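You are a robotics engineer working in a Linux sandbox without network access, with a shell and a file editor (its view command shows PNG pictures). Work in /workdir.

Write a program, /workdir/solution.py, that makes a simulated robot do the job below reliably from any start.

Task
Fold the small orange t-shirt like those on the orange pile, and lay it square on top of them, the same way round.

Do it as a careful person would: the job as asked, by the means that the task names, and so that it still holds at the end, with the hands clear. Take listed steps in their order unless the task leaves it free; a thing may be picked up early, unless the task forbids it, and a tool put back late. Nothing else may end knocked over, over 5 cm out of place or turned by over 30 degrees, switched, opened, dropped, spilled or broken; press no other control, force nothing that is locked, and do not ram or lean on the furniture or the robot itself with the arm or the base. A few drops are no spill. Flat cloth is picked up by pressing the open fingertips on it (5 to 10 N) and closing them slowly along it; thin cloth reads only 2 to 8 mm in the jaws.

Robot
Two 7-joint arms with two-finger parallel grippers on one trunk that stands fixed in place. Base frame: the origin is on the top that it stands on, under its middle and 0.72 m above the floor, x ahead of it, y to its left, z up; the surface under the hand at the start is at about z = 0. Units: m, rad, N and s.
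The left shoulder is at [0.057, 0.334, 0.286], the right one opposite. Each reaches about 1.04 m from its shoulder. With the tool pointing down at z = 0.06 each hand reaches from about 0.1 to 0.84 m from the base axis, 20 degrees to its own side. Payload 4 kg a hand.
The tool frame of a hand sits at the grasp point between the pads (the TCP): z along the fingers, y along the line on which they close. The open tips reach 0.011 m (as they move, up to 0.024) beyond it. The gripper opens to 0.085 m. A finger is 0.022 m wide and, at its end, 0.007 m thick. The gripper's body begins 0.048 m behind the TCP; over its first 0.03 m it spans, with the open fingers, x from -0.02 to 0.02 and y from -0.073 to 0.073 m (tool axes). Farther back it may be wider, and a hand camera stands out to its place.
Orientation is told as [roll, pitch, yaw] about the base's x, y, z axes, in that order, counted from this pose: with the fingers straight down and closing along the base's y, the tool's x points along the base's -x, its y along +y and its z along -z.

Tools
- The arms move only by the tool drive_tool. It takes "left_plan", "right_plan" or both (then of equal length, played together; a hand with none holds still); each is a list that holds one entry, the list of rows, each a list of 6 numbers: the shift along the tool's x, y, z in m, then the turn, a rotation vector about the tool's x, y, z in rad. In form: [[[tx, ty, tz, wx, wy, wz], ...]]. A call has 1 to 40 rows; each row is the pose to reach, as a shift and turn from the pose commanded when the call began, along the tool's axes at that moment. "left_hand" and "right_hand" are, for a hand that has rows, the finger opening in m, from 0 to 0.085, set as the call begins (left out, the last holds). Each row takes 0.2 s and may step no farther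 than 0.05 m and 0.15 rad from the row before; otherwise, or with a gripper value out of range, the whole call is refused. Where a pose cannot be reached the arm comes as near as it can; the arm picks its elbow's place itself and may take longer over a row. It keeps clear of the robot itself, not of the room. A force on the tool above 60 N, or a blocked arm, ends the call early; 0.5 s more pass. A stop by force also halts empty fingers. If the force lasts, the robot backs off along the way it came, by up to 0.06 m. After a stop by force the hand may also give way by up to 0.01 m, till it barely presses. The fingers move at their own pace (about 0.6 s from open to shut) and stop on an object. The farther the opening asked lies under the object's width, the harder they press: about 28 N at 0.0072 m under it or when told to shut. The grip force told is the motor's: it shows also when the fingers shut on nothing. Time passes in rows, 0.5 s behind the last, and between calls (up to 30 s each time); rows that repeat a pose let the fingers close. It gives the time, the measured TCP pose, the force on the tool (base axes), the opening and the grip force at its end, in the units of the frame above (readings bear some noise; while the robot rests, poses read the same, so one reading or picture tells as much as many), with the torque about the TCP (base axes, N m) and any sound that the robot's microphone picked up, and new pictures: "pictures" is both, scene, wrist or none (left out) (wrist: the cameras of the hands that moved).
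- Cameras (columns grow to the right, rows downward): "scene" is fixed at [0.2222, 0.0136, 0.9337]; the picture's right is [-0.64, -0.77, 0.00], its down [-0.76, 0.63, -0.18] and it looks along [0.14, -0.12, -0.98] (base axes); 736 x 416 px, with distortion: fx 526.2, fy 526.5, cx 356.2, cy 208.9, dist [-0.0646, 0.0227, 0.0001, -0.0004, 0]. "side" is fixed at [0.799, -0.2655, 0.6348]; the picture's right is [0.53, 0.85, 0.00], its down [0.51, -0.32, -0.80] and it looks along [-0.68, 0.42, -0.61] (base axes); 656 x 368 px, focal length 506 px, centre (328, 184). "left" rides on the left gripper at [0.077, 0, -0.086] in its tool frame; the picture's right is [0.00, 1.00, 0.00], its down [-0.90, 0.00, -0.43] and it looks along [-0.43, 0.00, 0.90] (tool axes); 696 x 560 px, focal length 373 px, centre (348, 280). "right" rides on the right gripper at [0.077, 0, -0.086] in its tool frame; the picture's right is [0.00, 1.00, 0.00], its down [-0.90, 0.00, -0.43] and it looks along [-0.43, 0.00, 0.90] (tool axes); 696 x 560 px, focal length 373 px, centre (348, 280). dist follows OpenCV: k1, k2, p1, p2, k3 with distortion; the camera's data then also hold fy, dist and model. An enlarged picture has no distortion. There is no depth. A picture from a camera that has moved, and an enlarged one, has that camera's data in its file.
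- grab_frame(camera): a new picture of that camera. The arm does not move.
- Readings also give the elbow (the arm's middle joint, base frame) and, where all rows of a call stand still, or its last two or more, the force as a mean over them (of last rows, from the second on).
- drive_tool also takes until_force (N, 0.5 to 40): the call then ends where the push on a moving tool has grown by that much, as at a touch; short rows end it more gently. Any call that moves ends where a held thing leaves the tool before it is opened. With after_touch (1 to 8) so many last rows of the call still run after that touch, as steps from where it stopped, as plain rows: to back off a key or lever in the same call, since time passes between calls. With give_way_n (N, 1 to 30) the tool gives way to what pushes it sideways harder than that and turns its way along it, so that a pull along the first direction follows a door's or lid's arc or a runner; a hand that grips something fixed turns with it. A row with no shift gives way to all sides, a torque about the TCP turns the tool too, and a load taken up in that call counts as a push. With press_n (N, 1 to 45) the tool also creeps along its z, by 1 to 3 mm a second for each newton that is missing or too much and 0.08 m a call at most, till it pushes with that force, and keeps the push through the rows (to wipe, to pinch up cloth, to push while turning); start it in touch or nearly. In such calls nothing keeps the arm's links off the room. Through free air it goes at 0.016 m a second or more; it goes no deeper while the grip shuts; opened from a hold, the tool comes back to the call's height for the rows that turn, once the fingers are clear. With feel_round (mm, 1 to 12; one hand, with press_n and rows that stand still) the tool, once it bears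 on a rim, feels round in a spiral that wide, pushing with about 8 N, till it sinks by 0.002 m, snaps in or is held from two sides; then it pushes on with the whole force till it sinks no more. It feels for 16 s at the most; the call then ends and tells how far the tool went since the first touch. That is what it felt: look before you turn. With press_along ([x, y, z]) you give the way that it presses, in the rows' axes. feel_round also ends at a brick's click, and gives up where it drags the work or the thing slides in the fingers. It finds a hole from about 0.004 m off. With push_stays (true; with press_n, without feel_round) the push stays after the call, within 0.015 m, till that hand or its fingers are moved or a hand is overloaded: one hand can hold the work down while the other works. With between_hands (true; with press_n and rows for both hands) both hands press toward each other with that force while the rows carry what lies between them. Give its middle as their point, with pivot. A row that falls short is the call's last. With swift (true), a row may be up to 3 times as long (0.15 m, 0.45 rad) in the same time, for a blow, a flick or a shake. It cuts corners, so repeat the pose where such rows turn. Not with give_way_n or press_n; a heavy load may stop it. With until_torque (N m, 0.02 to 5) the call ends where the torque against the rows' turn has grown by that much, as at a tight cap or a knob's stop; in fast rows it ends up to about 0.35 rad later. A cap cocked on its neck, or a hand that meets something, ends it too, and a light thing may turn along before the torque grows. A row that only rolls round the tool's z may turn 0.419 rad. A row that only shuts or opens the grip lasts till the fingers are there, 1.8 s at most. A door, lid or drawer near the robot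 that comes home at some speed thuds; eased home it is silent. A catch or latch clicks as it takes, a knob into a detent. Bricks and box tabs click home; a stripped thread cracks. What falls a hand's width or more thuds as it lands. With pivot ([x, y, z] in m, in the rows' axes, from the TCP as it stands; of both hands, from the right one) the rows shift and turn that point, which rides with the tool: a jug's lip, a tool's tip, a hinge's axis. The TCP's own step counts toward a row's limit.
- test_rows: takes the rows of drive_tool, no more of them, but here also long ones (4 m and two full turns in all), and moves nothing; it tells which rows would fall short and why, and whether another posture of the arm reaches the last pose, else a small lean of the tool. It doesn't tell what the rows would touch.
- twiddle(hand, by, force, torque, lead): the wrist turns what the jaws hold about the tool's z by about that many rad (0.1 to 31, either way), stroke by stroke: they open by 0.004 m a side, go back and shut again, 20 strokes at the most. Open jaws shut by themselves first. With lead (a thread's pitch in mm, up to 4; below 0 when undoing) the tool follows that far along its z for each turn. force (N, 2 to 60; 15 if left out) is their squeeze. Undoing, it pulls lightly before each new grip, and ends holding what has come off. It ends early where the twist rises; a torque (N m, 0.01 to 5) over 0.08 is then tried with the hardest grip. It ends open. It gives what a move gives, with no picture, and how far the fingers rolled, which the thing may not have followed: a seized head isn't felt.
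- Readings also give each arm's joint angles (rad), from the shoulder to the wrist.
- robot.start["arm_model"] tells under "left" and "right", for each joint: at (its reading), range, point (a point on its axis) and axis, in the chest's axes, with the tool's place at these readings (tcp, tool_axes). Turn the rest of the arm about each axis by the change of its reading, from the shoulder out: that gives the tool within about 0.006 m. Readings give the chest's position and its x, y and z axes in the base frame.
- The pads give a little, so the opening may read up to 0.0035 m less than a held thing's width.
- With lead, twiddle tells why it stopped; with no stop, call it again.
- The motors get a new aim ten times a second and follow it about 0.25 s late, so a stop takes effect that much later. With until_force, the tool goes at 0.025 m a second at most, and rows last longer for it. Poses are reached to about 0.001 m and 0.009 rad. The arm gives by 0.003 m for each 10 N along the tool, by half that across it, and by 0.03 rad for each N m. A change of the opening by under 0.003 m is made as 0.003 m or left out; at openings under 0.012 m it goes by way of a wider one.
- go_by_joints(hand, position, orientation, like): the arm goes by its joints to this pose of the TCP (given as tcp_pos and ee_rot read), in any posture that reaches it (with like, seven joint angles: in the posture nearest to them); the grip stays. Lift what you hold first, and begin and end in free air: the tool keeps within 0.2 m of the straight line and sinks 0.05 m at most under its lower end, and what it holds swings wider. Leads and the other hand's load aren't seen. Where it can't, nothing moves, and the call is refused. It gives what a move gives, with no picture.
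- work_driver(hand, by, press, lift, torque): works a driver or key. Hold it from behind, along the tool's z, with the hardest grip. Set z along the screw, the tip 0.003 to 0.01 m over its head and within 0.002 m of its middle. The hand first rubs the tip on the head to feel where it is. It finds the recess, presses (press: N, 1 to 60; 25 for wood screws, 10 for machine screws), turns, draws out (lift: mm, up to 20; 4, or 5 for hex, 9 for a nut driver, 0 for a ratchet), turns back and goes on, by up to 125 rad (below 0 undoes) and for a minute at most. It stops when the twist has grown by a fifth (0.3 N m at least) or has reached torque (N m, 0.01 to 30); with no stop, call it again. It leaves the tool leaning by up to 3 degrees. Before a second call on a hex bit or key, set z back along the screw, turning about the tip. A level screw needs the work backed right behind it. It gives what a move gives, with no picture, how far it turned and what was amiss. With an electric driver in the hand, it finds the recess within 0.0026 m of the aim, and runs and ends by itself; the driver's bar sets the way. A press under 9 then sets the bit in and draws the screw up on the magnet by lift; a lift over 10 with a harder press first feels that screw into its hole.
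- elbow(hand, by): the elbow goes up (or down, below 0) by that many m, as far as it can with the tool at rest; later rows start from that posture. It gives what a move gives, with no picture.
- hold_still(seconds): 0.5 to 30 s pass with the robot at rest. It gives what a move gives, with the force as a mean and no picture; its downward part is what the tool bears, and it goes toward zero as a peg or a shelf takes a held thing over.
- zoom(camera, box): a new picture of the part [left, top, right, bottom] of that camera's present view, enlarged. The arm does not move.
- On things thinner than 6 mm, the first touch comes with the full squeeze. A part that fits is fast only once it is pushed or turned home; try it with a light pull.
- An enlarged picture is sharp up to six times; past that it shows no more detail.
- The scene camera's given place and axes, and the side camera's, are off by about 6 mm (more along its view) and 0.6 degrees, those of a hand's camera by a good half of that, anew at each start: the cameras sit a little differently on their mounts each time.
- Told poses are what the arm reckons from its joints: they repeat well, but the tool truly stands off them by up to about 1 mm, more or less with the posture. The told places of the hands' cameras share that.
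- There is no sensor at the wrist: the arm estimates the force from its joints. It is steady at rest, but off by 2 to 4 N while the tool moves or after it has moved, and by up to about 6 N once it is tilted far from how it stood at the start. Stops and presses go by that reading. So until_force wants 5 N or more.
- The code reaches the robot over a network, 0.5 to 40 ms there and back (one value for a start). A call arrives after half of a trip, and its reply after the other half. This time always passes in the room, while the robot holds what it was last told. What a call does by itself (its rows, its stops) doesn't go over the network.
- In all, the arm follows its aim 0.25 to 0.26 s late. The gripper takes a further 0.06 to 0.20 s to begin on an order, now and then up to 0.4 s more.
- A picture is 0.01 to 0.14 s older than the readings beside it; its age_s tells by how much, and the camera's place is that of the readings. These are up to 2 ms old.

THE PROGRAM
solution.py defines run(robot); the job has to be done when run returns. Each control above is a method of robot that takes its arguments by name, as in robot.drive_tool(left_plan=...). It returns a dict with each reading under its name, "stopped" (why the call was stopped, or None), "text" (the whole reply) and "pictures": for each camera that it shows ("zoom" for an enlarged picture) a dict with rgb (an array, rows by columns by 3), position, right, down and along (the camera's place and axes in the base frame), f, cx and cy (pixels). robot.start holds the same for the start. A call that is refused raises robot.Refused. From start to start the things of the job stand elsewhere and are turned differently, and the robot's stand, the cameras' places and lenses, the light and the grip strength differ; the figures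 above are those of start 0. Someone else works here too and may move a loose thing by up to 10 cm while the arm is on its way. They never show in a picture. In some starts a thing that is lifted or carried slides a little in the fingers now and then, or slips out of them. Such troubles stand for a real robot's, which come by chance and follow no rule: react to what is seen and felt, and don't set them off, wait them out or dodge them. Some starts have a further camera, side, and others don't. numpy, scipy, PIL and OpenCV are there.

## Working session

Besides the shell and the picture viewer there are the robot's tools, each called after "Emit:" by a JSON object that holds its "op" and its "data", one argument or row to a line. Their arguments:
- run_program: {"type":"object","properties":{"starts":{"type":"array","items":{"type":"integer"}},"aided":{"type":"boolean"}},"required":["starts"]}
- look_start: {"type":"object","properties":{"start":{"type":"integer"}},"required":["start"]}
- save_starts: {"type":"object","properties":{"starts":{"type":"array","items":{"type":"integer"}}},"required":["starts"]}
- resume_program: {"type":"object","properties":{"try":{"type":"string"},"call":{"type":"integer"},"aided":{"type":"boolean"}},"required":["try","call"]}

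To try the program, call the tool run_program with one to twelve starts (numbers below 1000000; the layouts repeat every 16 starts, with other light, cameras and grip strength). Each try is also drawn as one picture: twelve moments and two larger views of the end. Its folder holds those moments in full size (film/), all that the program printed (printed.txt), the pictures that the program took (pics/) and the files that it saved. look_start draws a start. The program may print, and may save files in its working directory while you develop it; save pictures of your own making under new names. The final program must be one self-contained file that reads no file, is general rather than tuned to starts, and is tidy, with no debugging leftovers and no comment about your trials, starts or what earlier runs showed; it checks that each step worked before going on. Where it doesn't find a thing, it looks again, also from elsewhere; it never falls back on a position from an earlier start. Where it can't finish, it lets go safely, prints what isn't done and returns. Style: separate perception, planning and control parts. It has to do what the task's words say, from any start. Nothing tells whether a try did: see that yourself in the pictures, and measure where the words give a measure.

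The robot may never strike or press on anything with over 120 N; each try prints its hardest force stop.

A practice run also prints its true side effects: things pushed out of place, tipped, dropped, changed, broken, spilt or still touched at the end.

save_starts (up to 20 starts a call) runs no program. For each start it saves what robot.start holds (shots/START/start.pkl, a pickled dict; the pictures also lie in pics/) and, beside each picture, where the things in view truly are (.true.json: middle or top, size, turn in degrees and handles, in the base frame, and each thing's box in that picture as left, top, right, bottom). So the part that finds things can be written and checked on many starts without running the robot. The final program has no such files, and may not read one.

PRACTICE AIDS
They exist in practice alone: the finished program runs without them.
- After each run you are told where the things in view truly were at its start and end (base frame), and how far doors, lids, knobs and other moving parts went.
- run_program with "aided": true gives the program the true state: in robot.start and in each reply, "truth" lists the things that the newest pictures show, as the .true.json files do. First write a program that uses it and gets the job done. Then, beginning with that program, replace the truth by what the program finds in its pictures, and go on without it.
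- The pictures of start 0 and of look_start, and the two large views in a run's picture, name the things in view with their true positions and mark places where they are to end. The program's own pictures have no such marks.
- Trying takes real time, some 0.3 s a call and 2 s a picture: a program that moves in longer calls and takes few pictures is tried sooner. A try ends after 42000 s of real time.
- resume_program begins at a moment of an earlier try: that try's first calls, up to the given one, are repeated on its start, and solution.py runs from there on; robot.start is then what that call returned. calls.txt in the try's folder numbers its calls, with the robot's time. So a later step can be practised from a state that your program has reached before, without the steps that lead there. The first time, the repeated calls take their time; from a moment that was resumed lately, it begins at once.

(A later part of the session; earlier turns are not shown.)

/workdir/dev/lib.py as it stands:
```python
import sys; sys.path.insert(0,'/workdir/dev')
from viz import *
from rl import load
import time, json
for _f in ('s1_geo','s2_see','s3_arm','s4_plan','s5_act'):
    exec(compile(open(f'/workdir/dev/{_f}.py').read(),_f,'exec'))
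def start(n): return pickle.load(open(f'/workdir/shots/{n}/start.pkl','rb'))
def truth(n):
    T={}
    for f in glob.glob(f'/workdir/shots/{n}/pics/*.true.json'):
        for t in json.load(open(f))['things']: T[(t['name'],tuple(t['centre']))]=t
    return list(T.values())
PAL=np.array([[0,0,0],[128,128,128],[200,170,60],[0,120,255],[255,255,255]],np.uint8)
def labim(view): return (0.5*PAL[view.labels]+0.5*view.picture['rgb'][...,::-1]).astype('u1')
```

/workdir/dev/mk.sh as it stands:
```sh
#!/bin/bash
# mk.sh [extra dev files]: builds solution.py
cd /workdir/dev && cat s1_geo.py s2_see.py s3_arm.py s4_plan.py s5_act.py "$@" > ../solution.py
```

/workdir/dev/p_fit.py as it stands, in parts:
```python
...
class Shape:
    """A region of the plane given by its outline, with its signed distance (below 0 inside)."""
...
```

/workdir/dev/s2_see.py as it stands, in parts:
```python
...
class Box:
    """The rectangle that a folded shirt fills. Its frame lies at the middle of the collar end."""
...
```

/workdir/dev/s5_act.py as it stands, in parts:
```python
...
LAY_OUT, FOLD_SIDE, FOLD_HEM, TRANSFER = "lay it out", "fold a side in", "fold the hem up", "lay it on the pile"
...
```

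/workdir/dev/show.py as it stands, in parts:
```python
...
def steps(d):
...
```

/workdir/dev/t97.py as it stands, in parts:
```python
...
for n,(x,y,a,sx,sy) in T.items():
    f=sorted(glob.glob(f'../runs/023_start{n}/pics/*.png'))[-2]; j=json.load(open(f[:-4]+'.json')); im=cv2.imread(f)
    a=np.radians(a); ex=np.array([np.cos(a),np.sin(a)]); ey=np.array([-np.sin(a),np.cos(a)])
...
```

```bash
cd /workdir/dev; grep -n -i -B1 -A14 "def release\|def fold\|def let\|crease" sim.py | cut -c1-240 | head -70; diff <(cat old/b023/s4_plan.py) s4_plan.py
```

```text
218c218
< HEM_SHORT = 0.08     # how much shorter than the packet its hem's layer hangs
---
> HEM_SHORT = 0.074    # how much shorter than the packet its hem's layer hangs
230c230
<     narrower at its hem, which spreads when the packet hangs."""
---
>     a little smaller, most of all at its hem, since it spreads when the packet hangs."""
234,235c234,235
<         self.creases = pile.box.width / 2 + np.array([0.0, -0.008])     # from the middle, at the sleeve and the hem
<         self.width, self.length = self.creases.sum(), pile.box.length - 0.003
---
>         self.creases = pile.box.width / 2 - np.array([0.002, 0.008])    # from the middle, at the sleeve and the hem
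>         self.width, self.length = self.creases.sum(), pile.box.length - 0.006
```

```bash
cd /workdir/dev; sed -n 60,137p sim.py | cut -c1-260
export OMP_NUM_THREADS=1 OPENBLAS_NUM_THREADS=1
cat > t113.py <<'E'
"""real packets: measured length against the length that the fold aimed at"""
from t36 import *
A=[]
for d in sorted(glob.glob('../runs/02[12]_start*')):
    S,L=steps(d); P=[e for e in L if e['kind']=='pile' and e['box']]
    for a,b in zip(S,S[1:]):
        if a.get('name')==FOLD_HEM and 'setback' not in a:
            p=[e for e in P if e['n']<=a['n']][-1]['box']; x=Box(Shape(b['outline']),b['angle']); A.append((x.length-p[3]+.003,x.width-p[2]))
A=1000*np.array(A); print(len(A),A.T.round(),A.mean(0),A.std(0))
E
python t113.py
```

```text
        p={k:v for k,v in p.items() if k not in('dist','fy')}; H,W=p['rgb'].shape[:2]; im=np.zeros((H,W,3),'u1'); im[:]=(130,110,55)
        def poly(P,col):
            u,v=proj(p,P)
            if u.min()>-9000 and np.abs([u,v]).max()<2e4: cv2.fillPoly(im,[np.round(np.c_[u,v]*4).astype('i4')],col,shift=2)
        for x in np.arange(-.1,.57,.068):
            for y in np.arange(-.53,.64,.118): poly(at_height(s.tab.place([[x,y],[x+.068,y],[x+.068,y+.118],[x,y+.118]]),0),(135,160,155))
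        for f,(a,b),z,col in s.things: poly(at_height(f.place([[-a,-b],[a,-b],[a,b],[-a,b]]),z),col)
        K=[([[0,0],[sx*.032,0],[0,sy*.042]],(250,245,230) if sx*sy>0 else (90,120,140)) for sx in(1,-1) for sy in(1,-1)]
        half=HALF_PATTERN[:4]+[(.0945,.022),(.0945,.229)]
        for f,z in zip(s.piles,(.02,.042)):
            poly(at_height(f.place(half+[(-x,y) for x,y in half[::-1]]),z),(225,120,55))
            for k,col in K: poly(at_height(f.place(k+np.array([0,.145])),z),col)
        c=s.cloth; X=c.x.copy(); X[:,2]=np.maximum(X[:,2],c.bed(X))+0.004+0.015*(c.bed(X)>.03)
        for t in c.T[np.argsort(c.order[c.T].mean(1)+100*excess((c.x[:,2]-c.bed(X))[c.T].mean(1),0.02))]:
            m=c.P[t].mean(0)-np.array([0,.145]); col=(225,120,55); cr=lambda A:left_of((A[1]-A[0])[:2])@(A[2]-A[0])[:2]
            if abs(m[0])/.036+abs(m[1])/.046<1 and cr(X[t])*cr(c.P[t])<0: col=(250,245,230) if m[0]*m[1]>0 else (90,120,140)
            poly(X[t],col)
        return {**p,'rgb':im}
    def cam(s,h):
        p,R=s.cmd[h]; A=EYE_AXES/norm(EYE_AXES)[:,None]@R.T
        return s.render(dict(rgb=np.zeros((560,696,3)),position=p+R@EYE,right=A[0],down=A[1],along=A[2],f=373,cx=348,cy=280))
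    def reply(s,pics=()):
        r={'stopped':None,'time_s':s.t,'text':'','pictures':{h:s.cam(h) for h in pics}}
        for h in HANDS:
            p,R=s.cmd[h]; r[h+'_tcp_pos']=p.tolist(); r[h+'_ee_rot']=Rotation.from_matrix(R@TOOL_DOWN).as_euler('xyz').tolist(); r[h+'_joint angles']=s.q[h].tolist()
            r[h+'_width']=0.004 if h in s.cloth.pins else s.w[h]; r[h+'_wrist_force']=[0,0,8.]
        return r
    def tips(s): return {h:(p+R[:,2]*TIP,R) for h,(p,R) in s.cmd.items()}
    def check(s):
        g=least_gap(*s.arms['left'].body(s.q['left']),*s.arms['right'].body(s.q['right']))
        if g<0: s.warn.append(f'collide {g:.3f}')
    def drive_tool(s,**k):
        P={h:np.array(k[h+'_plan'][0]) for h in HANDS if h+'_plan' in k}; c0=dict(s.cmd); c=s.cloth
        for h in P:
            w=k.get(h+'_hand',s.w[h]); tip,R=s.tips()[h]
            if w>0.01 and h in c.pins: del c.pins[h]; c.fac()
            if w==0 and s.w[h]>0:
                d=norm(c.x[:,:2]-tip[:2]); i=[]
                for j in np.argsort(d):
                    if d[j]<0.022 and not(i and s.single) and all(norm(c.P[j]-c.P[o])>0.035 for o in i): i.append(j)
                if i: c.pins[h]=(np.array(i),np.c_[c.x[i,:2]-tip[:2],np.zeros(len(i))]@R); c.fac()
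            s.w[h]=w; X=np.vstack([np.zeros(6),P[h]]); Rr=Rotation.from_rotvec(X[:,3:])
            assert len(P[h])<=40 and norm(np.diff(X[:,:3],axis=0)).max()<=(0.15 if k.get('swift') else 0.05) and (Rr[:-1].inv()*Rr[1:]).magnitude().max()<=0.15,'row too long'
        for i in range(len(next(iter(P.values())))):
            bad=False; t0=s.tips()
            for h in P:
                p=c0[h][0]+c0[h][1]@P[h][i,:3]; R=c0[h][1]@Rotation.from_rotvec(P[h][i,3:]).as_matrix()
                q,m=s.arms[h].solve(s.q[h][None],p,R,5); s.q[h]=q[0]; s.cmd[h]=(p,R)
                if m[0]>0.005: s.warn.append(f'short {h} {p.round(2)}'); bad=True; s.cmd[h]=tuple(x[0] for x in s.arms[h].forward(q)[:2])
            s.check(); s.t+=0.2; t1=s.tips()
            if c.pins or np.abs(c.v).max()>0.02:
                for a in np.arange(1,11)/10: c.step({h:(t0[h][0]+a*(t1[h][0]-t0[h][0]),t1[h][1]) for h in HANDS})
            if bad: break
        s.t+=0.5; return s.reply(P if k.get('pictures') else ())
    def go_by_joints(s,hand,position,orientation,like):
        s.cmd[hand]=(np.array(position),Rotation.from_euler('xyz',orientation).as_matrix()@TOOL_DOWN); q0=s.q[hand]; s.t+=1+3*np.abs(like-q0).max()
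        for a in np.linspace(0,1,12): s.q[hand]=q0+a*(like-q0); s.check()
        return s.reply()
if __name__=='__main__':
    import lib; lib.CREEP=-0.008
    import io,contextlib,traceback
    for n in map(int,sys.argv[2:]):
        t=time.time(); r=Sim(n); job=Job(r); job.STEPS=int(sys.argv[1]);  ims=[]; ns=job.next_step
        def spy(patch):
            t1=time.time(); name,plan=ns(patch); pickle.dump(patch.shape.outline,open(f'/tmp/o_{n}_{len(ims)}.pkl','wb')); r.single=name=='lay it out'; im=np.repeat((job.table.to_rim>0)[...,None]*np.uint8(160),3,2); px=lambda p:((np.asarray(p)[...,:2]-MAP_CORN
            cv2.fillPoly(im,[px(patch.shape.outline)],(0,120,255)); cv2.polylines(im,[px(job.pile.box.rim())],True,(0,0,255),2)
            if patch.print_at is not None: cv2.circle(im,tuple(px(patch.print_at).tolist()),9,(255,255,255),-1)
            for h,rt in {h:[plan.pinch[h]]+plan.carry[h] for h in plan.pinch}.items():
                col=(0,255,0) if h=='left' else (255,0,0); cv2.polylines(im,[px([w.tip for w in rt])],False,col,3); cv2.circle(im,tuple(px(rt[0].tip).tolist()),7,col,-1)
            im=cv2.resize(np.ascontiguousarray(im[::-1,::-1][130:530,170:720]),None,fx=.36,fy=.36,interpolation=cv2.INTER_AREA)
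            cv2.putText(im,f'{n} {name[-10:]} {plan.cost:.1f} {time.time()-t1:.0f}s',(2,140),0,.4,(0,255,255),1); ims.append(im); return name,plan
        job.next_step=spy; out=io.StringIO()
        with contextlib.redirect_stdout(out):
            try: ok=job.run()
            except Exception: ok='EXC '+traceback.format_exc()[-700:]
        L=out.getvalue().splitlines()
        print(n,ok,f'sim {r.t:.0f} cpu {time.time()-t:.0f}',' '.join(l if l.startswith(('setback','on the')) else l.split()[-1] for l in L),job.holds,r.warn[:3],flush=True)
        if ims: grid(ims,job.STEPS,f'/tmp/sim_{n}.png')
27 [[  1.  -0.   4.  -0.  -6.   6.  15.  -8.   4.  10. -43.  -0.   1.   6.
   -1.   5.   6.  10.  -5.  -1.   2.  -0.  -2.   6.  -0.  -5.  -5.]
 [ -2.  -8.   5.  22. -28.  -1.  -2.  -7.  15.   1. -20.   5.  -2.   8.
    5.  -9.   4.  -2.  -2.   1.  11.   1.   6.  -5.   3.  -4. -12.]] [-2.50005777e-15 -6.48148148e-01] [9.92938027 9.80911784]
```

```bash
cd /workdir/dev; ./mk.sh; cd ..; mkdir -p dev/old/b024; cp dev/s[1-5]_*.py solution.py dev/old/b024/; python -c "import ast;ast.parse(open('solution.py').read())"; grep -n "lies_square\|pickle\|open(" solution.py
```

```text
(no output)
```

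Emit:
{"op": "run_program", "data": {
  "starts": [3009,3010,3011,3012,3013,3014,3016,3017,3018,3020,3022,3023],
  "aided": false
}}

```text
start 3009: the program ran to its end; ended at 769 s after 208 calls; force stops 0; side effects: none; picture: runs/024_start3009/film.png
truly, at the start (base frame, m): small orange t-shirt middle [0.411, -0.03, 0.026], its own corners (two of the hem, then the upper outer ends) [[0.393, -0.022, 0.001], [0.424, -0.082, 0.001], [0.443, -0.119, 0.005], [0.35, 0.049, 0.001]], the middle of its top edge [0.403, -0.144, 0.001], 24% lying open; folded orange t-shirt middle [0.457, 0.317, 0.031], turned 91.0 degrees; folded orange t-shirt middle [0.447, 0.313, 0.01], turned 88.0 degrees; clothes brush middle [0.265, 0.4, 0.015], turned 96.0 degrees; grey returns basket middle [0.435, -0.4, 0.025], turned 90.0 degrees
truly, at the end (base frame, m): small orange t-shirt middle [0.466, 0.316, 0.054], its own corners (two of the hem, then the upper outer ends) [[0.379, 0.276, 0.052], [0.374, 0.335, 0.048], [0.431, 0.267, 0.051], [0.402, 0.292, 0.054]], the middle of its top edge [0.352, 0.32, 0.043], 28% lying open; clothes brush middle [0.265, 0.4, 0.015], turned 96.0 degrees; folded orange t-shirt middle [0.457, 0.317, 0.031], turned 91.0 degrees; folded orange t-shirt middle [0.447, 0.313, 0.01], turned 88.0 degrees
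lay it out
lay it out
lay it out
lay it out
lay it out
lay it out
lay it out
lay it out
lay it out
lay it out
lay it out
lay it out
lay it out
fold a side in
fold a side in
fold the hem up
lay it on the pile
on the pile, in mm: print aside 4, print along 7, oversize 11, overhang 8, sticking out 6, skew 7, ruck 7
done: the shirt lies folded and square on the pile

start 3010: the program ran to its end; ended at 440 s after 133 calls; force stops 0; side effects: none; picture: runs/024_start3010/film.png
truly, at the start (base frame, m): small orange t-shirt middle [0.257, 0.065, 0.026], its own corners (two of the hem, then the upper outer ends) [[0.238, 0.066, 0.001], [0.288, 0.022, 0.001], [0.32, -0.006, 0.005], [0.171, 0.115, 0.001]], the middle of its top edge [0.293, -0.044, 0.001], 24% lying open; folded orange t-shirt middle [0.425, 0.42, 0.031], turned 93.0 degrees; folded orange t-shirt middle [0.414, 0.415, 0.01], turned 90.0 degrees; grey returns basket middle [0.385, -0.3, 0.025], turned 90.0 degrees; clothes brush middle [0.215, 0.5, 0.015], turned 96.0 degrees
truly, at the end (base frame, m): small orange t-shirt middle [0.427, 0.421, 0.055], its own corners (two of the hem, then the upper outer ends) [[0.361, 0.379, 0.053], [0.34, 0.463, 0.046], [0.395, 0.414, 0.047], [0.377, 0.351, 0.052]], the middle of its top edge [0.306, 0.42, 0.034], 30% lying open; folded orange t-shirt middle [0.425, 0.42, 0.031], turned 93.0 degrees; grey returns basket middle [0.385, -0.3, 0.025], turned 90.0 degrees; folded orange t-shirt middle [0.414, 0.415, 0.01], turned 90.0 degrees
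lay it out
lay it out
lay it out
lay it out
lay it out
lay it out
fold a side in
fold a side in
fold the hem up
lay it on the pile
on the pile, in mm: print aside 8, print along 13, oversize 14, overhang 13, sticking out 11, skew 4, ruck 7
done: the shirt lies folded and square on the pile

start 3011: the program ran to its end; ended at 765 s after 215 calls; force stops 0; side effects: none; picture: runs/024_start3011/film.png
truly, at the start (base frame, m): small orange t-shirt middle [0.343, -0.012, 0.026], its own corners (two of the hem, then the upper outer ends) [[0.324, -0.014, 0.001], [0.379, -0.052, 0.001], [0.414, -0.075, 0.005], [0.251, 0.027, 0.001]], the middle of its top edge [0.392, -0.117, 0.001], 24% lying open; folded orange t-shirt middle [0.46, 0.379, 0.031], turned 84.0 degrees; folded orange t-shirt middle [0.45, 0.383, 0.01], turned 81.0 degrees; grey returns basket middle [0.435, -0.4, 0.025], turned 90.0 degrees; clothes brush middle [0.265, 0.4, 0.015], turned 96.0 degrees
truly, at the end (base frame, m): small orange t-shirt middle [0.468, 0.375, 0.055], its own corners (two of the hem, then the upper outer ends) [[0.385, 0.335, 0.049], [0.392, 0.429, 0.051], [0.418, 0.411, 0.055], [0.42, 0.382, 0.049]], the middle of its top edge [0.352, 0.385, 0.043], 28% lying open; grey returns basket middle [0.435, -0.4, 0.025], turned 90.0 degrees; folded orange t-shirt middle [0.46, 0.379, 0.031], turned 84.0 degrees; folded orange t-shirt middle [0.45, 0.383, 0.01], turned 81.0 degrees; clothes brush middle [0.265, 0.4, 0.015], turned 96.0 degrees
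lay it out
lay it out
lay it out
lay it out
fold a side in
fold a side in
fold the hem up
lay it on the pile
on the pile, in mm: print aside 8, print along 0, oversize 16, overhang 14, sticking out 16, skew 8, ruck 8
take it off the pile
lay it out
lay it out
lay it out
fold a side in
fold a side in
fold the hem up
lay it on the pile
on the pile, in mm: print aside 1, print along 5, oversize 7, overhang 6, sticking out 6, skew 5, ruck 7
done: the shirt lies folded and square on the pile

start 3012: the program ran to its end; ended at 1268 s after 379 calls; force stops 0; side effects: none; picture: runs/024_start3012/film.png
truly, at the start (base frame, m): small orange t-shirt middle [0.374, 0.043, 0.026], its own corners (two of the hem, then the upper outer ends) [[0.358, 0.053, 0.001], [0.38, -0.01, 0.001], [0.395, -0.05, 0.005], [0.323, 0.128, 0.001]], the middle of its top edge [0.353, -0.07, 0.001], 24% lying open; grey returns basket middle [0.435, -0.4, 0.025], turned 90.0 degrees; folded orange t-shirt middle [0.46, 0.425, 0.031], turned 81.0 degrees; folded orange t-shirt middle [0.45, 0.428, 0.01], turned 78.0 degrees; clothes brush middle [0.265, 0.4, 0.015], turned 96.0 degrees
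truly, at the end (base frame, m): small orange t-shirt middle [0.469, 0.421, 0.056], its own corners (two of the hem, then the upper outer ends) [[0.382, 0.396, 0.051], [0.397, 0.49, 0.054], [0.394, 0.425, 0.059], [0.425, 0.37, 0.06]], the middle of its top edge [0.354, 0.43, 0.043], 28% lying open; grey returns basket middle [0.435, -0.4, 0.025], turned 90.0 degrees; folded orange t-shirt middle [0.46, 0.425, 0.031], turned 81.0 degrees; folded orange t-shirt middle [0.45, 0.428, 0.01], turned 78.0 degrees; clothes brush middle [0.265, 0.4, 0.015], turned 96.0 degrees
lay it out
lay it out
lay it out
lay it out
lay it out
lay it out
fold a side in
fold a side in
fold the hem up
lay it on the pile
on the pile, in mm: print aside 3, print along 7, oversize 11, overhang 17, sticking out 17, skew 9, ruck 8
take it off the pile
lay it out
lay it out
lay it out
lay it out
lay it out
fold a side in
fold a side in
fold the hem up
lay it on the pile
on the pile, in mm: print aside 15, print along 14, oversize 23, overhang 19, sticking out 11, skew 12, ruck 10
take it off the pile
lay it out
lay it out
lay it out
lay it out
lay it out
fold a side in
fold a side in
fold the hem up
lay it on the pile
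on the pile, in mm: print aside 5, print along 4, oversize 8, overhang 6, sticking out 11, skew 3, ruck 6
done: the shirt lies folded and square on the pile

start 3013: the program ran to its end; ended at 2796 s after 778 calls; force stops 0; side effects: none; picture: runs/024_start3013/film.png
truly, at the start (base frame, m): small orange t-shirt middle [0.078, -0.176, 0.026], its own corners (two of the hem, then the upper outer ends) [[0.096, -0.173, 0.001], [0.039, -0.139, 0.001], [0.002, -0.118, 0.005], [0.171, -0.209, 0.001]], the middle of its top edge [0.022, -0.075, 0.001], 24% lying open; clothes brush middle [0.449, -0.4, 0.015], turned -39.0 degrees; folded orange t-shirt middle [0.221, -0.466, 0.031], turned -47.0 degrees; folded orange t-shirt middle [0.227, -0.458, 0.01], turned -50.0 degrees
truly, at the end (base frame, m): small orange t-shirt middle [0.172, -0.466, 0.054], its own corners (two of the hem, then the upper outer ends) [[0.17, -0.352, 0.041], [0.256, -0.425, 0.047], [0.216, -0.436, 0.048], [0.152, -0.397, 0.056]], the middle of its top edge [0.24, -0.367, 0.043], 28% lying open; folded orange t-shirt middle [0.199, -0.474, 0.031], turned -38.0 degrees; folded orange t-shirt middle [0.201, -0.458, 0.01], turned -41.0 degrees; clothes brush middle [0.449, -0.4, 0.015], turned -39.0 degrees
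lay it out
lay it out
lay it out
lay it out
lay it out
lay it out
lay it out
lay it out
fold a side in
fold a side in
fold the hem up
lay it on the pile
on the pile, in mm: print aside 24, print along 7, oversize 17, overhang 26, sticking out 17, skew 25, ruck 9
take it off the pile
lay it out
lay it out
lay it out
fold a side in
setback: the hands did not get over the cloth
fold a side in
fold a side in
fold the hem up
lay it on the pile
on the pile, in mm: print aside 5, print along 7, oversize 35, overhang 32, sticking out 17, skew 22, ruck 7
take it off the pile
lay it out
lay it out
lay it out
lay it out
lay it out
fold a side in
fold a side in
fold the hem up
lay it on the pile
on the pile, in mm: print aside 3, print along 0, oversize 20, overhang 22, sticking out 18, skew 27, ruck 8
take it off the pile
lay it out
lay it out
lay it out
lay it out
lay it out
lay it out
lay it out
lay it out
lay it out
lay it out
lay it out
lay it out
lay it out
lay it out
lay it out
lay it out
lay it out
lay it out
lay it out
lay it out
lay it out
lay it out
lay it out
lay it out
lay it out
lay it out
fold a side in
fold a side in
fold the hem up
lay it on the pile
on the pile, in mm: print aside 24, print along 9, oversize 26, overhang 36, sticking out 18, skew 24, ruck 9
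not done: the shirt was not seen to lie neatly folded and square on the pile

start 3014: the program ran to its end; ended at 430 s after 123 calls; force stops 0; side effects: none; picture: runs/024_start3014/film.png
truly, at the start (base frame, m): small orange t-shirt middle [0.286, 0.016, 0.026], its own corners (two of the hem, then the upper outer ends) [[0.267, 0.02, 0.001], [0.309, -0.032, 0.001], [0.336, -0.065, 0.005], [0.21, 0.08, 0.001]], the middle of its top edge [0.302, -0.098, 0.001], 24% lying open; folded orange t-shirt middle [0.425, 0.356, 0.031], turned 100.0 degrees; grey returns basket middle [0.385, -0.35, 0.025], turned 90.0 degrees; folded orange t-shirt middle [0.414, 0.344, 0.01], turned 97.0 degrees
truly, at the end (base frame, m): small orange t-shirt middle [0.429, 0.355, 0.055], its own corners (two of the hem, then the upper outer ends) [[0.34, 0.287, 0.051], [0.345, 0.363, 0.05], [0.376, 0.385, 0.051], [0.378, 0.322, 0.055]], the middle of its top edge [0.32, 0.33, 0.043], 28% lying open; grey returns basket middle [0.385, -0.35, 0.025], turned 90.0 degrees; folded orange t-shirt middle [0.425, 0.356, 0.031], turned 100.0 degrees; folded orange t-shirt middle [0.414, 0.344, 0.01], turned 97.0 degrees; clothes brush middle [0.215, 0.45, 0.015], turned 96.0 degrees
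lay it out
lay it out
lay it out
lay it out
lay it out
fold a side in
fold a side in
fold the hem up
lay it on the pile
on the pile, in mm: print aside 0, print along 5, oversize 10, overhang 9, sticking out 7, skew 1, ruck 8
done: the shirt lies folded and square on the pile

start 3016: the program ran to its end; ended at 904 s after 237 calls; force stops 0; side effects: none; picture: runs/024_start3016/film.png
truly, at the start (base frame, m): small orange t-shirt middle [0.41, 0.103, 0.026], its own corners (two of the hem, then the upper outer ends) [[0.392, 0.105, 0.001], [0.438, 0.057, 0.001], [0.467, 0.027, 0.005], [0.329, 0.16, 0.001]], the middle of its top edge [0.436, -0.009, 0.001], 24% lying open; folded orange t-shirt middle [0.459, 0.359, 0.031], turned 82.0 degrees; folded orange t-shirt middle [0.449, 0.363, 0.01], turned 80.0 degrees; clothes brush middle [0.265, 0.5, 0.015], turned 96.0 degrees; grey returns basket middle [0.435, -0.3, 0.025], turned 90.0 degrees
truly, at the end (base frame, m): small orange t-shirt middle [0.468, 0.356, 0.054], its own corners (two of the hem, then the upper outer ends) [[0.383, 0.32, 0.051], [0.386, 0.425, 0.046], [0.405, 0.31, 0.057], [0.418, 0.333, 0.054]], the middle of its top edge [0.353, 0.376, 0.043], 29% lying open; folded orange t-shirt middle [0.459, 0.359, 0.031], turned 82.0 degrees; folded orange t-shirt middle [0.449, 0.363, 0.01], turned 80.0 degrees; grey returns basket middle [0.438, -0.291, 0.025], turned 93.0 degrees
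lay it out
lay it out
lay it out
lay it out
lay it out
lay it out
fold a side in
fold a side in
fold the hem up
lay it on the pile
on the pile, in mm: print aside 1, print along 11, oversize 29, overhang 15, sticking out 9, skew 7, ruck 8
take it off the pile
lay it out
lay it out
lay it out
fold a side in
fold a side in
fold the hem up
lay it on the pile
on the pile, in mm: print aside 10, print along 0, oversize 15, overhang 8, sticking out 9, skew 6, ruck 8
done: the shirt lies folded and square on the pile

start 3017: the program ran to its end; ended at 389 s after 116 calls; force stops 0; side effects: none; picture: runs/024_start3017/film.png
truly, at the start (base frame, m): small orange t-shirt middle [0.299, 0.028, 0.026], its own corners (two of the hem, then the upper outer ends) [[0.282, 0.034, 0.001], [0.317, -0.023, 0.001], [0.339, -0.058, 0.005], [0.232, 0.101, 0.001]], the middle of its top edge [0.302, -0.087, 0.001], 24% lying open; grey returns basket middle [0.335, -0.4, 0.025], turned 90.0 degrees; folded orange t-shirt middle [0.378, 0.429, 0.031], turned 82.0 degrees; folded orange t-shirt middle [0.369, 0.433, 0.01], turned 79.0 degrees
truly, at the end (base frame, m): small orange t-shirt middle [0.374, 0.423, 0.053], its own corners (two of the hem, then the upper outer ends) [[0.287, 0.387, 0.048], [0.297, 0.483, 0.049], [0.31, 0.485, 0.052], [0.341, 0.376, 0.05]], the middle of its top edge [0.262, 0.442, 0.038], 28% lying open; grey returns basket middle [0.335, -0.4, 0.025], turned 90.0 degrees; folded orange t-shirt middle [0.378, 0.429, 0.031], turned 82.0 degrees; folded orange t-shirt middle [0.369, 0.433, 0.01], turned 79.0 degrees; clothes brush middle [0.165, 0.4, 0.015], turned 96.0 degrees
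lay it out
lay it out
lay it out
lay it out
lay it out
fold a side in
fold a side in
fold the hem up
lay it on the pile
on the pile, in mm: print aside 10, print along 15, oversize 9, overhang 7, sticking out 8, skew 9, ruck 7
done: the shirt lies folded and square on the pile

start 3018: the program ran to its end; ended at 419 s after 119 calls; force stops 0; side effects: none; picture: runs/024_start3018/film.png
truly, at the start (base frame, m): small orange t-shirt middle [0.359, -0.073, 0.026], its own corners (two of the hem, then the upper outer ends) [[0.341, -0.07, 0.001], [0.384, -0.121, 0.001], [0.411, -0.153, 0.005], [0.282, -0.012, 0.001]], the middle of its top edge [0.379, -0.187, 0.001], 24% lying open; folded orange t-shirt middle [0.47, 0.328, 0.031], turned 94.0 degrees; folded orange t-shirt middle [0.458, 0.322, 0.01], turned 91.0 degrees; grey returns basket middle [0.435, -0.4, 0.025], turned 90.0 degrees; clothes brush middle [0.265, 0.4, 0.015], turned 96.0 degrees
truly, at the end (base frame, m): small orange t-shirt middle [0.473, 0.326, 0.054], its own corners (two of the hem, then the upper outer ends) [[0.402, 0.27, 0.048], [0.391, 0.325, 0.059], [0.432, 0.358, 0.06], [0.451, 0.279, 0.05]], the middle of its top edge [0.349, 0.322, 0.034], 29% lying open; grey returns basket middle [0.435, -0.4, 0.025], turned 90.0 degrees; folded orange t-shirt middle [0.47, 0.328, 0.031], turned 94.0 degrees; folded orange t-shirt middle [0.458, 0.322, 0.01], turned 91.0 degrees
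lay it out
lay it out
lay it out
lay it out
lay it out
fold a side in
fold a side in
fold the hem up
lay it on the pile
on the pile, in mm: print aside 10, print along 7, oversize 11, overhang 9, sticking out 7, skew 0, ruck 8
done: the shirt lies folded and square on the pile

start 3020: the program ran to its end; ended at 1378 s after 387 calls; force stops 0; side effects: none; picture: runs/024_start3020/film.png
truly, at the start (base frame, m): small orange t-shirt middle [0.315, 0.042, 0.026], its own corners (two of the hem, then the upper outer ends) [[0.298, 0.05, 0.001], [0.327, -0.011, 0.001], [0.345, -0.049, 0.005], [0.256, 0.121, 0.001]], the middle of its top edge [0.305, -0.073, 0.001], 24% lying open; folded orange t-shirt middle [0.462, 0.392, 0.031], turned 108.0 degrees; folded orange t-shirt middle [0.453, 0.381, 0.01], turned 105.0 degrees; grey returns basket middle [0.435, -0.4, 0.025], turned 90.0 degrees; clothes brush middle [0.265, 0.4, 0.015], turned 96.0 degrees
truly, at the end (base frame, m): small orange t-shirt middle [0.472, 0.394, 0.055], its own corners (two of the hem, then the upper outer ends) [[0.396, 0.345, 0.051], [0.361, 0.399, 0.052], [0.421, 0.374, 0.053], [0.507, 0.4, 0.051]], the middle of its top edge [0.362, 0.367, 0.045], 27% lying open; grey returns basket middle [0.435, -0.4, 0.025], turned 90.0 degrees; folded orange t-shirt middle [0.462, 0.392, 0.031], turned 108.0 degrees; folded orange t-shirt middle [0.453, 0.381, 0.01], turned 105.0 degrees; clothes brush middle [0.265, 0.4, 0.015], turned 96.0 degrees
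lay it out
lay it out
lay it out
lay it out
lay it out
lay it out
lay it out
fold a side in
fold a side in
fold the hem up
lay it on the pile
on the pile, in mm: print aside 3, print along 1, oversize 29, overhang 15, sticking out 11, skew 2, ruck 8
take it off the pile
lay it out
lay it out
lay it out
lay it out
lay it out
lay it out
fold a side in
fold a side in
lay it out
lay it out
lay it out
lay it out
lay it out
lay it out
lay it out
fold a side in
fold a side in
fold the hem up
lay it on the pile
on the pile, in mm: print aside 5, print along 3, oversize 12, overhang 10, sticking out 5, skew 2, ruck 9
done: the shirt lies folded and square on the pile

start 3022: the program ran to its end; ended at 764 s after 222 calls; force stops 0; side effects: none; picture: runs/024_start3022/film.png
truly, at the start (base frame, m): small orange t-shirt middle [0.302, 0.05, 0.026], its own corners (two of the hem, then the upper outer ends) [[0.283, 0.05, 0.001], [0.334, 0.007, 0.001], [0.366, -0.02, 0.005], [0.215, 0.098, 0.001]], the middle of its top edge [0.34, -0.059, 0.001], 24% lying open; folded orange t-shirt middle [0.406, 0.399, 0.031], turned 101.0 degrees; folded orange t-shirt middle [0.395, 0.387, 0.01], turned 98.0 degrees; grey returns basket middle [0.385, -0.35, 0.025], turned 90.0 degrees; clothes brush middle [0.215, 0.45, 0.015], turned 96.0 degrees
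truly, at the end (base frame, m): small orange t-shirt middle [0.421, 0.398, 0.056], its own corners (two of the hem, then the upper outer ends) [[0.343, 0.333, 0.05], [0.335, 0.408, 0.048], [0.387, 0.375, 0.047], [0.392, 0.397, 0.064]], the middle of its top edge [0.306, 0.377, 0.043], 27% lying open; grey returns basket middle [0.385, -0.35, 0.025], turned 90.0 degrees; folded orange t-shirt middle [0.406, 0.399, 0.031], turned 101.0 degrees; folded orange t-shirt middle [0.395, 0.387, 0.01], turned 98.0 degrees; clothes brush middle [0.215, 0.45, 0.015], turned 96.0 degrees
lay it out
lay it out
lay it out
lay it out
lay it out
fold a side in
fold a side in
fold the hem up
setback: the pinch caught too little cloth
fold the hem up
lay it on the pile
on the pile, in mm: print aside 10, print along 4, oversize 9, overhang 5, sticking out 14, skew 3, ruck 8
take it off the pile
lay it out
lay it out
lay it out
fold a side in
fold a side in
fold the hem up
lay it on the pile
on the pile, in mm: print aside 1, print along 1, oversize 2, overhang 8, sticking out 13, skew 6, ruck 9
done: the shirt lies folded and square on the pile

start 3023: the program ran to its end; ended at 691 s after 176 calls; force stops 0; side effects: none; picture: runs/024_start3023/film.png
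truly, at the start (base frame, m): small orange t-shirt middle [0.189, 0.106, 0.026], its own corners (two of the hem, then the upper outer ends) [[0.17, 0.11, 0.001], [0.212, 0.057, 0.001], [0.238, 0.025, 0.005], [0.114, 0.171, 0.001]], the middle of its top edge [0.204, -0.008, 0.001], 24% lying open; folded orange t-shirt middle [0.304, 0.544, 0.031], turned 92.0 degrees; folded orange t-shirt middle [0.294, 0.539, 0.01], turned 89.0 degrees; grey returns basket middle [0.285, -0.25, 0.025], turned 90.0 degrees; clothes brush middle [0.115, 0.55, 0.015], turned 96.0 degrees
truly, at the end (base frame, m): small orange t-shirt middle [0.31, 0.544, 0.056], its own corners (two of the hem, then the upper outer ends) [[0.226, 0.511, 0.047], [0.24, 0.581, 0.047], [0.236, 0.588, 0.05], [0.262, 0.475, 0.059]], the middle of its top edge [0.19, 0.52, 0.04], 29% lying open; folded orange t-shirt middle [0.304, 0.544, 0.031], turned 92.0 degrees; folded orange t-shirt middle [0.294, 0.539, 0.01], turned 89.0 degrees; grey returns basket middle [0.285, -0.25, 0.025], turned 90.0 degrees; clothes brush middle [0.115, 0.55, 0.015], turned 96.0 degrees
lay it out
lay it out
lay it out
lay it out
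lay it out
lay it out
lay it out
lay it out
lay it out
setback: the hands did not get over the cloth
lay it out
setback: the hands did not get over the cloth
fold a side in
fold a side in
fold the hem up
lay it on the pile
on the pile, in mm: print aside 11, print along 8, oversize 14, overhang 11, sticking out 12, skew 1, ruck 9
done: the shirt lies folded and square on the pile
```

```bash
cd /workdir/dev; export OMP_NUM_THREADS=1 OPENBLAS_NUM_THREADS=1
python - <<'E'
s=open('t97.py').read()
i=s.index('T={'); j=s.index('res=')
s=s[:i]+'''T={3009:(.457,.317,91,.466,.316),3010:(.425,.42,93,.427,.421),3011:(.46,.379,84,.468,.375),3012:(.46,.425,81,.469,.421),
3013:(.199,-.474,-38,.172,-.466),3014:(.425,.356,100,.429,.355),3016:(.459,.359,82,.468,.356),3017:(.378,.429,82,.374,.423),
3018:(.47,.328,94,.473,.326),3020:(.462,.392,108,.472,.394),3022:(.406,.399,101,.421,.398),3023:(.304,.544,92,.31,.544)}
'''+s[j:].replace('023_start','024_start')
open('t114.py','w').write(s)
E
python t114.py
```

```text
3009 mid -1,-9 mm ../runs/024_start3009/pics/250_right.png
3010 mid 1,-2 mm ../runs/024_start3010/pics/165_left.png
3011 mid -3,-8 mm ../runs/024_start3011/pics/257_left.png
3012 mid -3,-10 mm ../runs/024_start3012/pics/429_left.png
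3013 mid -26,-10 mm ../runs/024_start3013/pics/841_right.png
3014 mid -2,-4 mm ../runs/024_start3014/pics/154_left.png
3016 mid -2,-9 mm ../runs/024_start3016/pics/281_left.png
3017 mid -6,3 mm ../runs/024_start3017/pics/146_left.png
3018 mid -2,-3 mm ../runs/024_start3018/pics/150_left.png
3020 mid -1,-10 mm ../runs/024_start3020/pics/439_left.png
3022 mid -4,-15 mm ../runs/024_start3022/pics/263_left.png
3023 mid -0,-6 mm ../runs/024_start3023/pics/214_left.png
```

View /workdir/m.png

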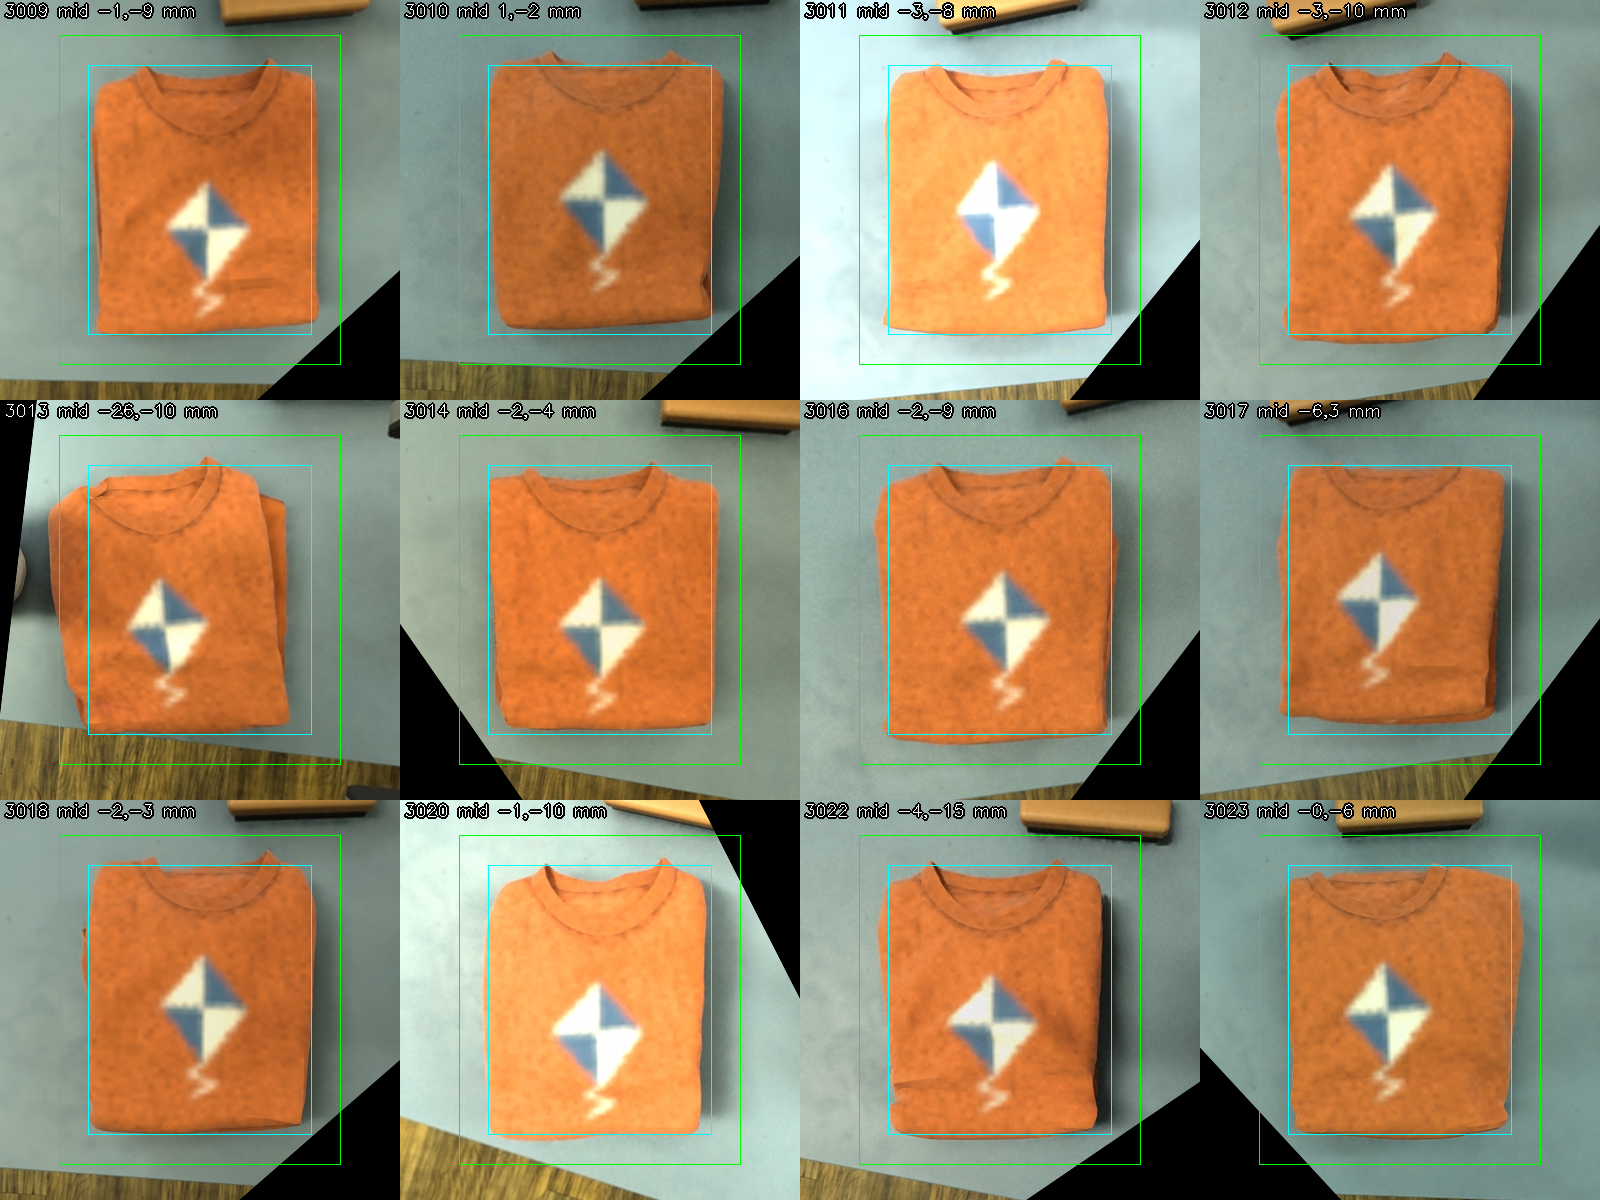

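View /workdir/runs/024_start3013/film.png

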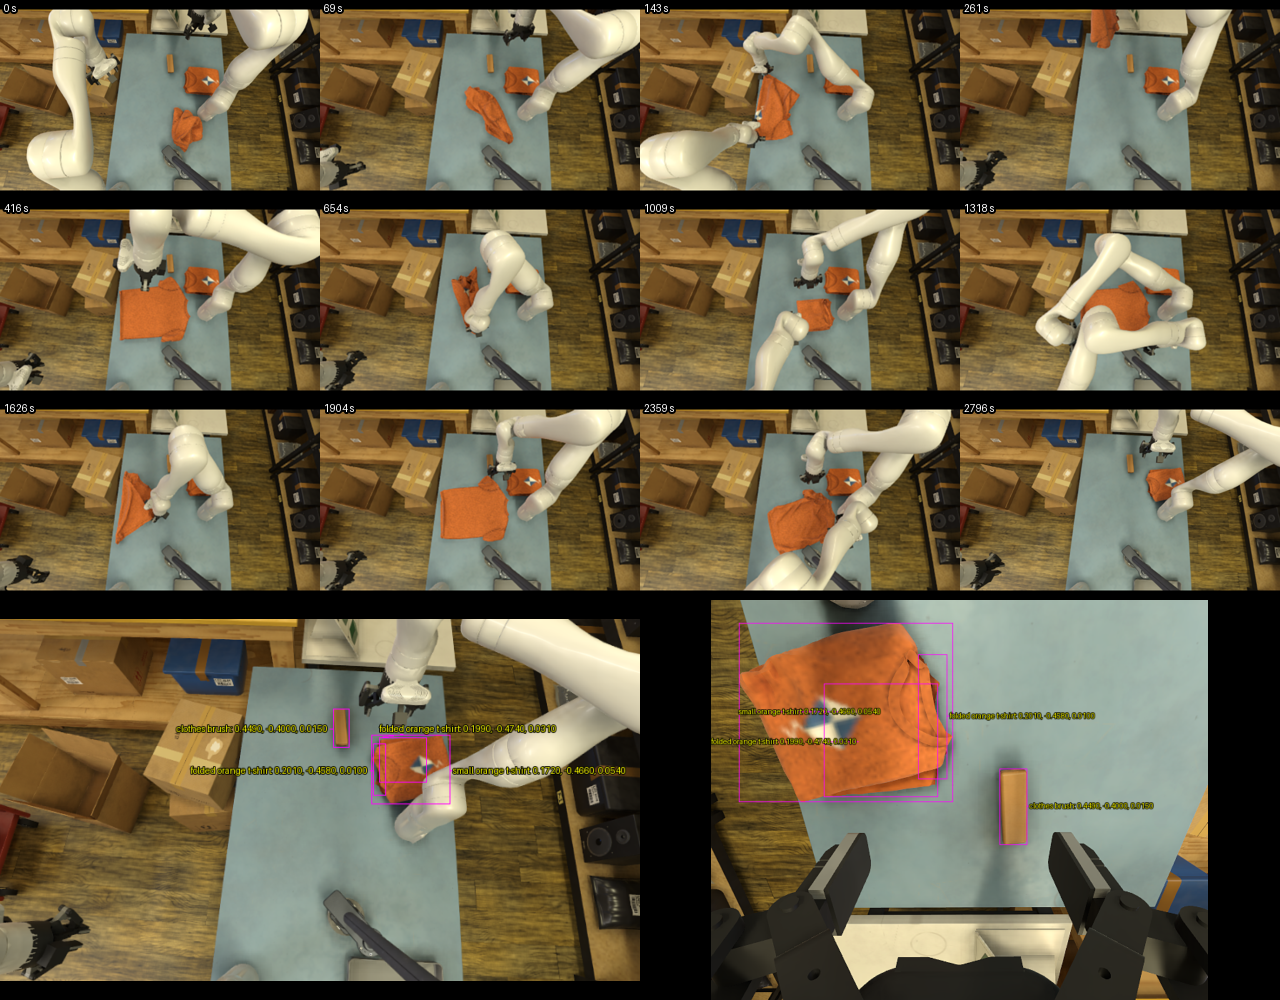

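```bash
cd /workdir && cmp solution.py dev/old/b024/solution.py && echo identical; wc -l solution.py; python3 -m py_compile solution.py && echo compiles; grep -n "^import\|^from\|open(\|pickle\|imwrite\|imread\|np.save\|np.load\|truth" solution.py; echo ---; grep -n -i "start [0-9]\|trial\|earlier run\|debug\|todo\|batch" solution.py; echo ---; sed -n 1,40p solution.py
```

```text
identical
1855 solution.py
compiles
7:import itertools
8:from collections import namedtuple
9:from functools import partial
11:import cv2
12:import numpy as np
13:from scipy import ndimage
14:from scipy.spatial.distance import cdist
15:from scipy.spatial.transform import Rotation
---
1415:            batch = {hand: (lead[hand] + ways[done + 1:])[:40] for hand, ways in rows.items()}
1416:            misses = self.send(batch, opening, **options)
1419:            for hand, ways in batch.items():
---
"""Folds the loose t-shirt like those on the pile and lays it on top of them.

The shirt is lifted and laid out until it lies flat on its face. Its sides are then folded in, its hem is
brought up to its shoulders, and the packet is turned over onto the pile. Every step begins with a fresh
look, and the look decides which step comes next.
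"""
import itertools
from collections import namedtuple
from functools import partial

import cv2
import numpy as np
from scipy import ndimage
from scipy.spatial.distance import cdist
from scipy.spatial.transform import Rotation

HANDS = ("left", "right")
OTHER = {"left": "right", "right": "left"}
TOOL_DOWN = np.diag([-1.0, 1.0, -1.0])
TIP = 0.024          # how far the shut fingertips reach beyond the TCP
MIRROR = np.array([-1.0, 1.0])


class Setback(Exception):
    """A step did not go as planned; the job goes on from a fresh look."""


# =========================================================================== geometry

def norm(v):
    return np.linalg.norm(v, axis=-1)


def unit(v):
    return np.asarray(v, float) / max(np.linalg.norm(v), 1e-9)


def heading(angle):
    return np.stack([np.cos(angle), np.sin(angle)], -1)
```

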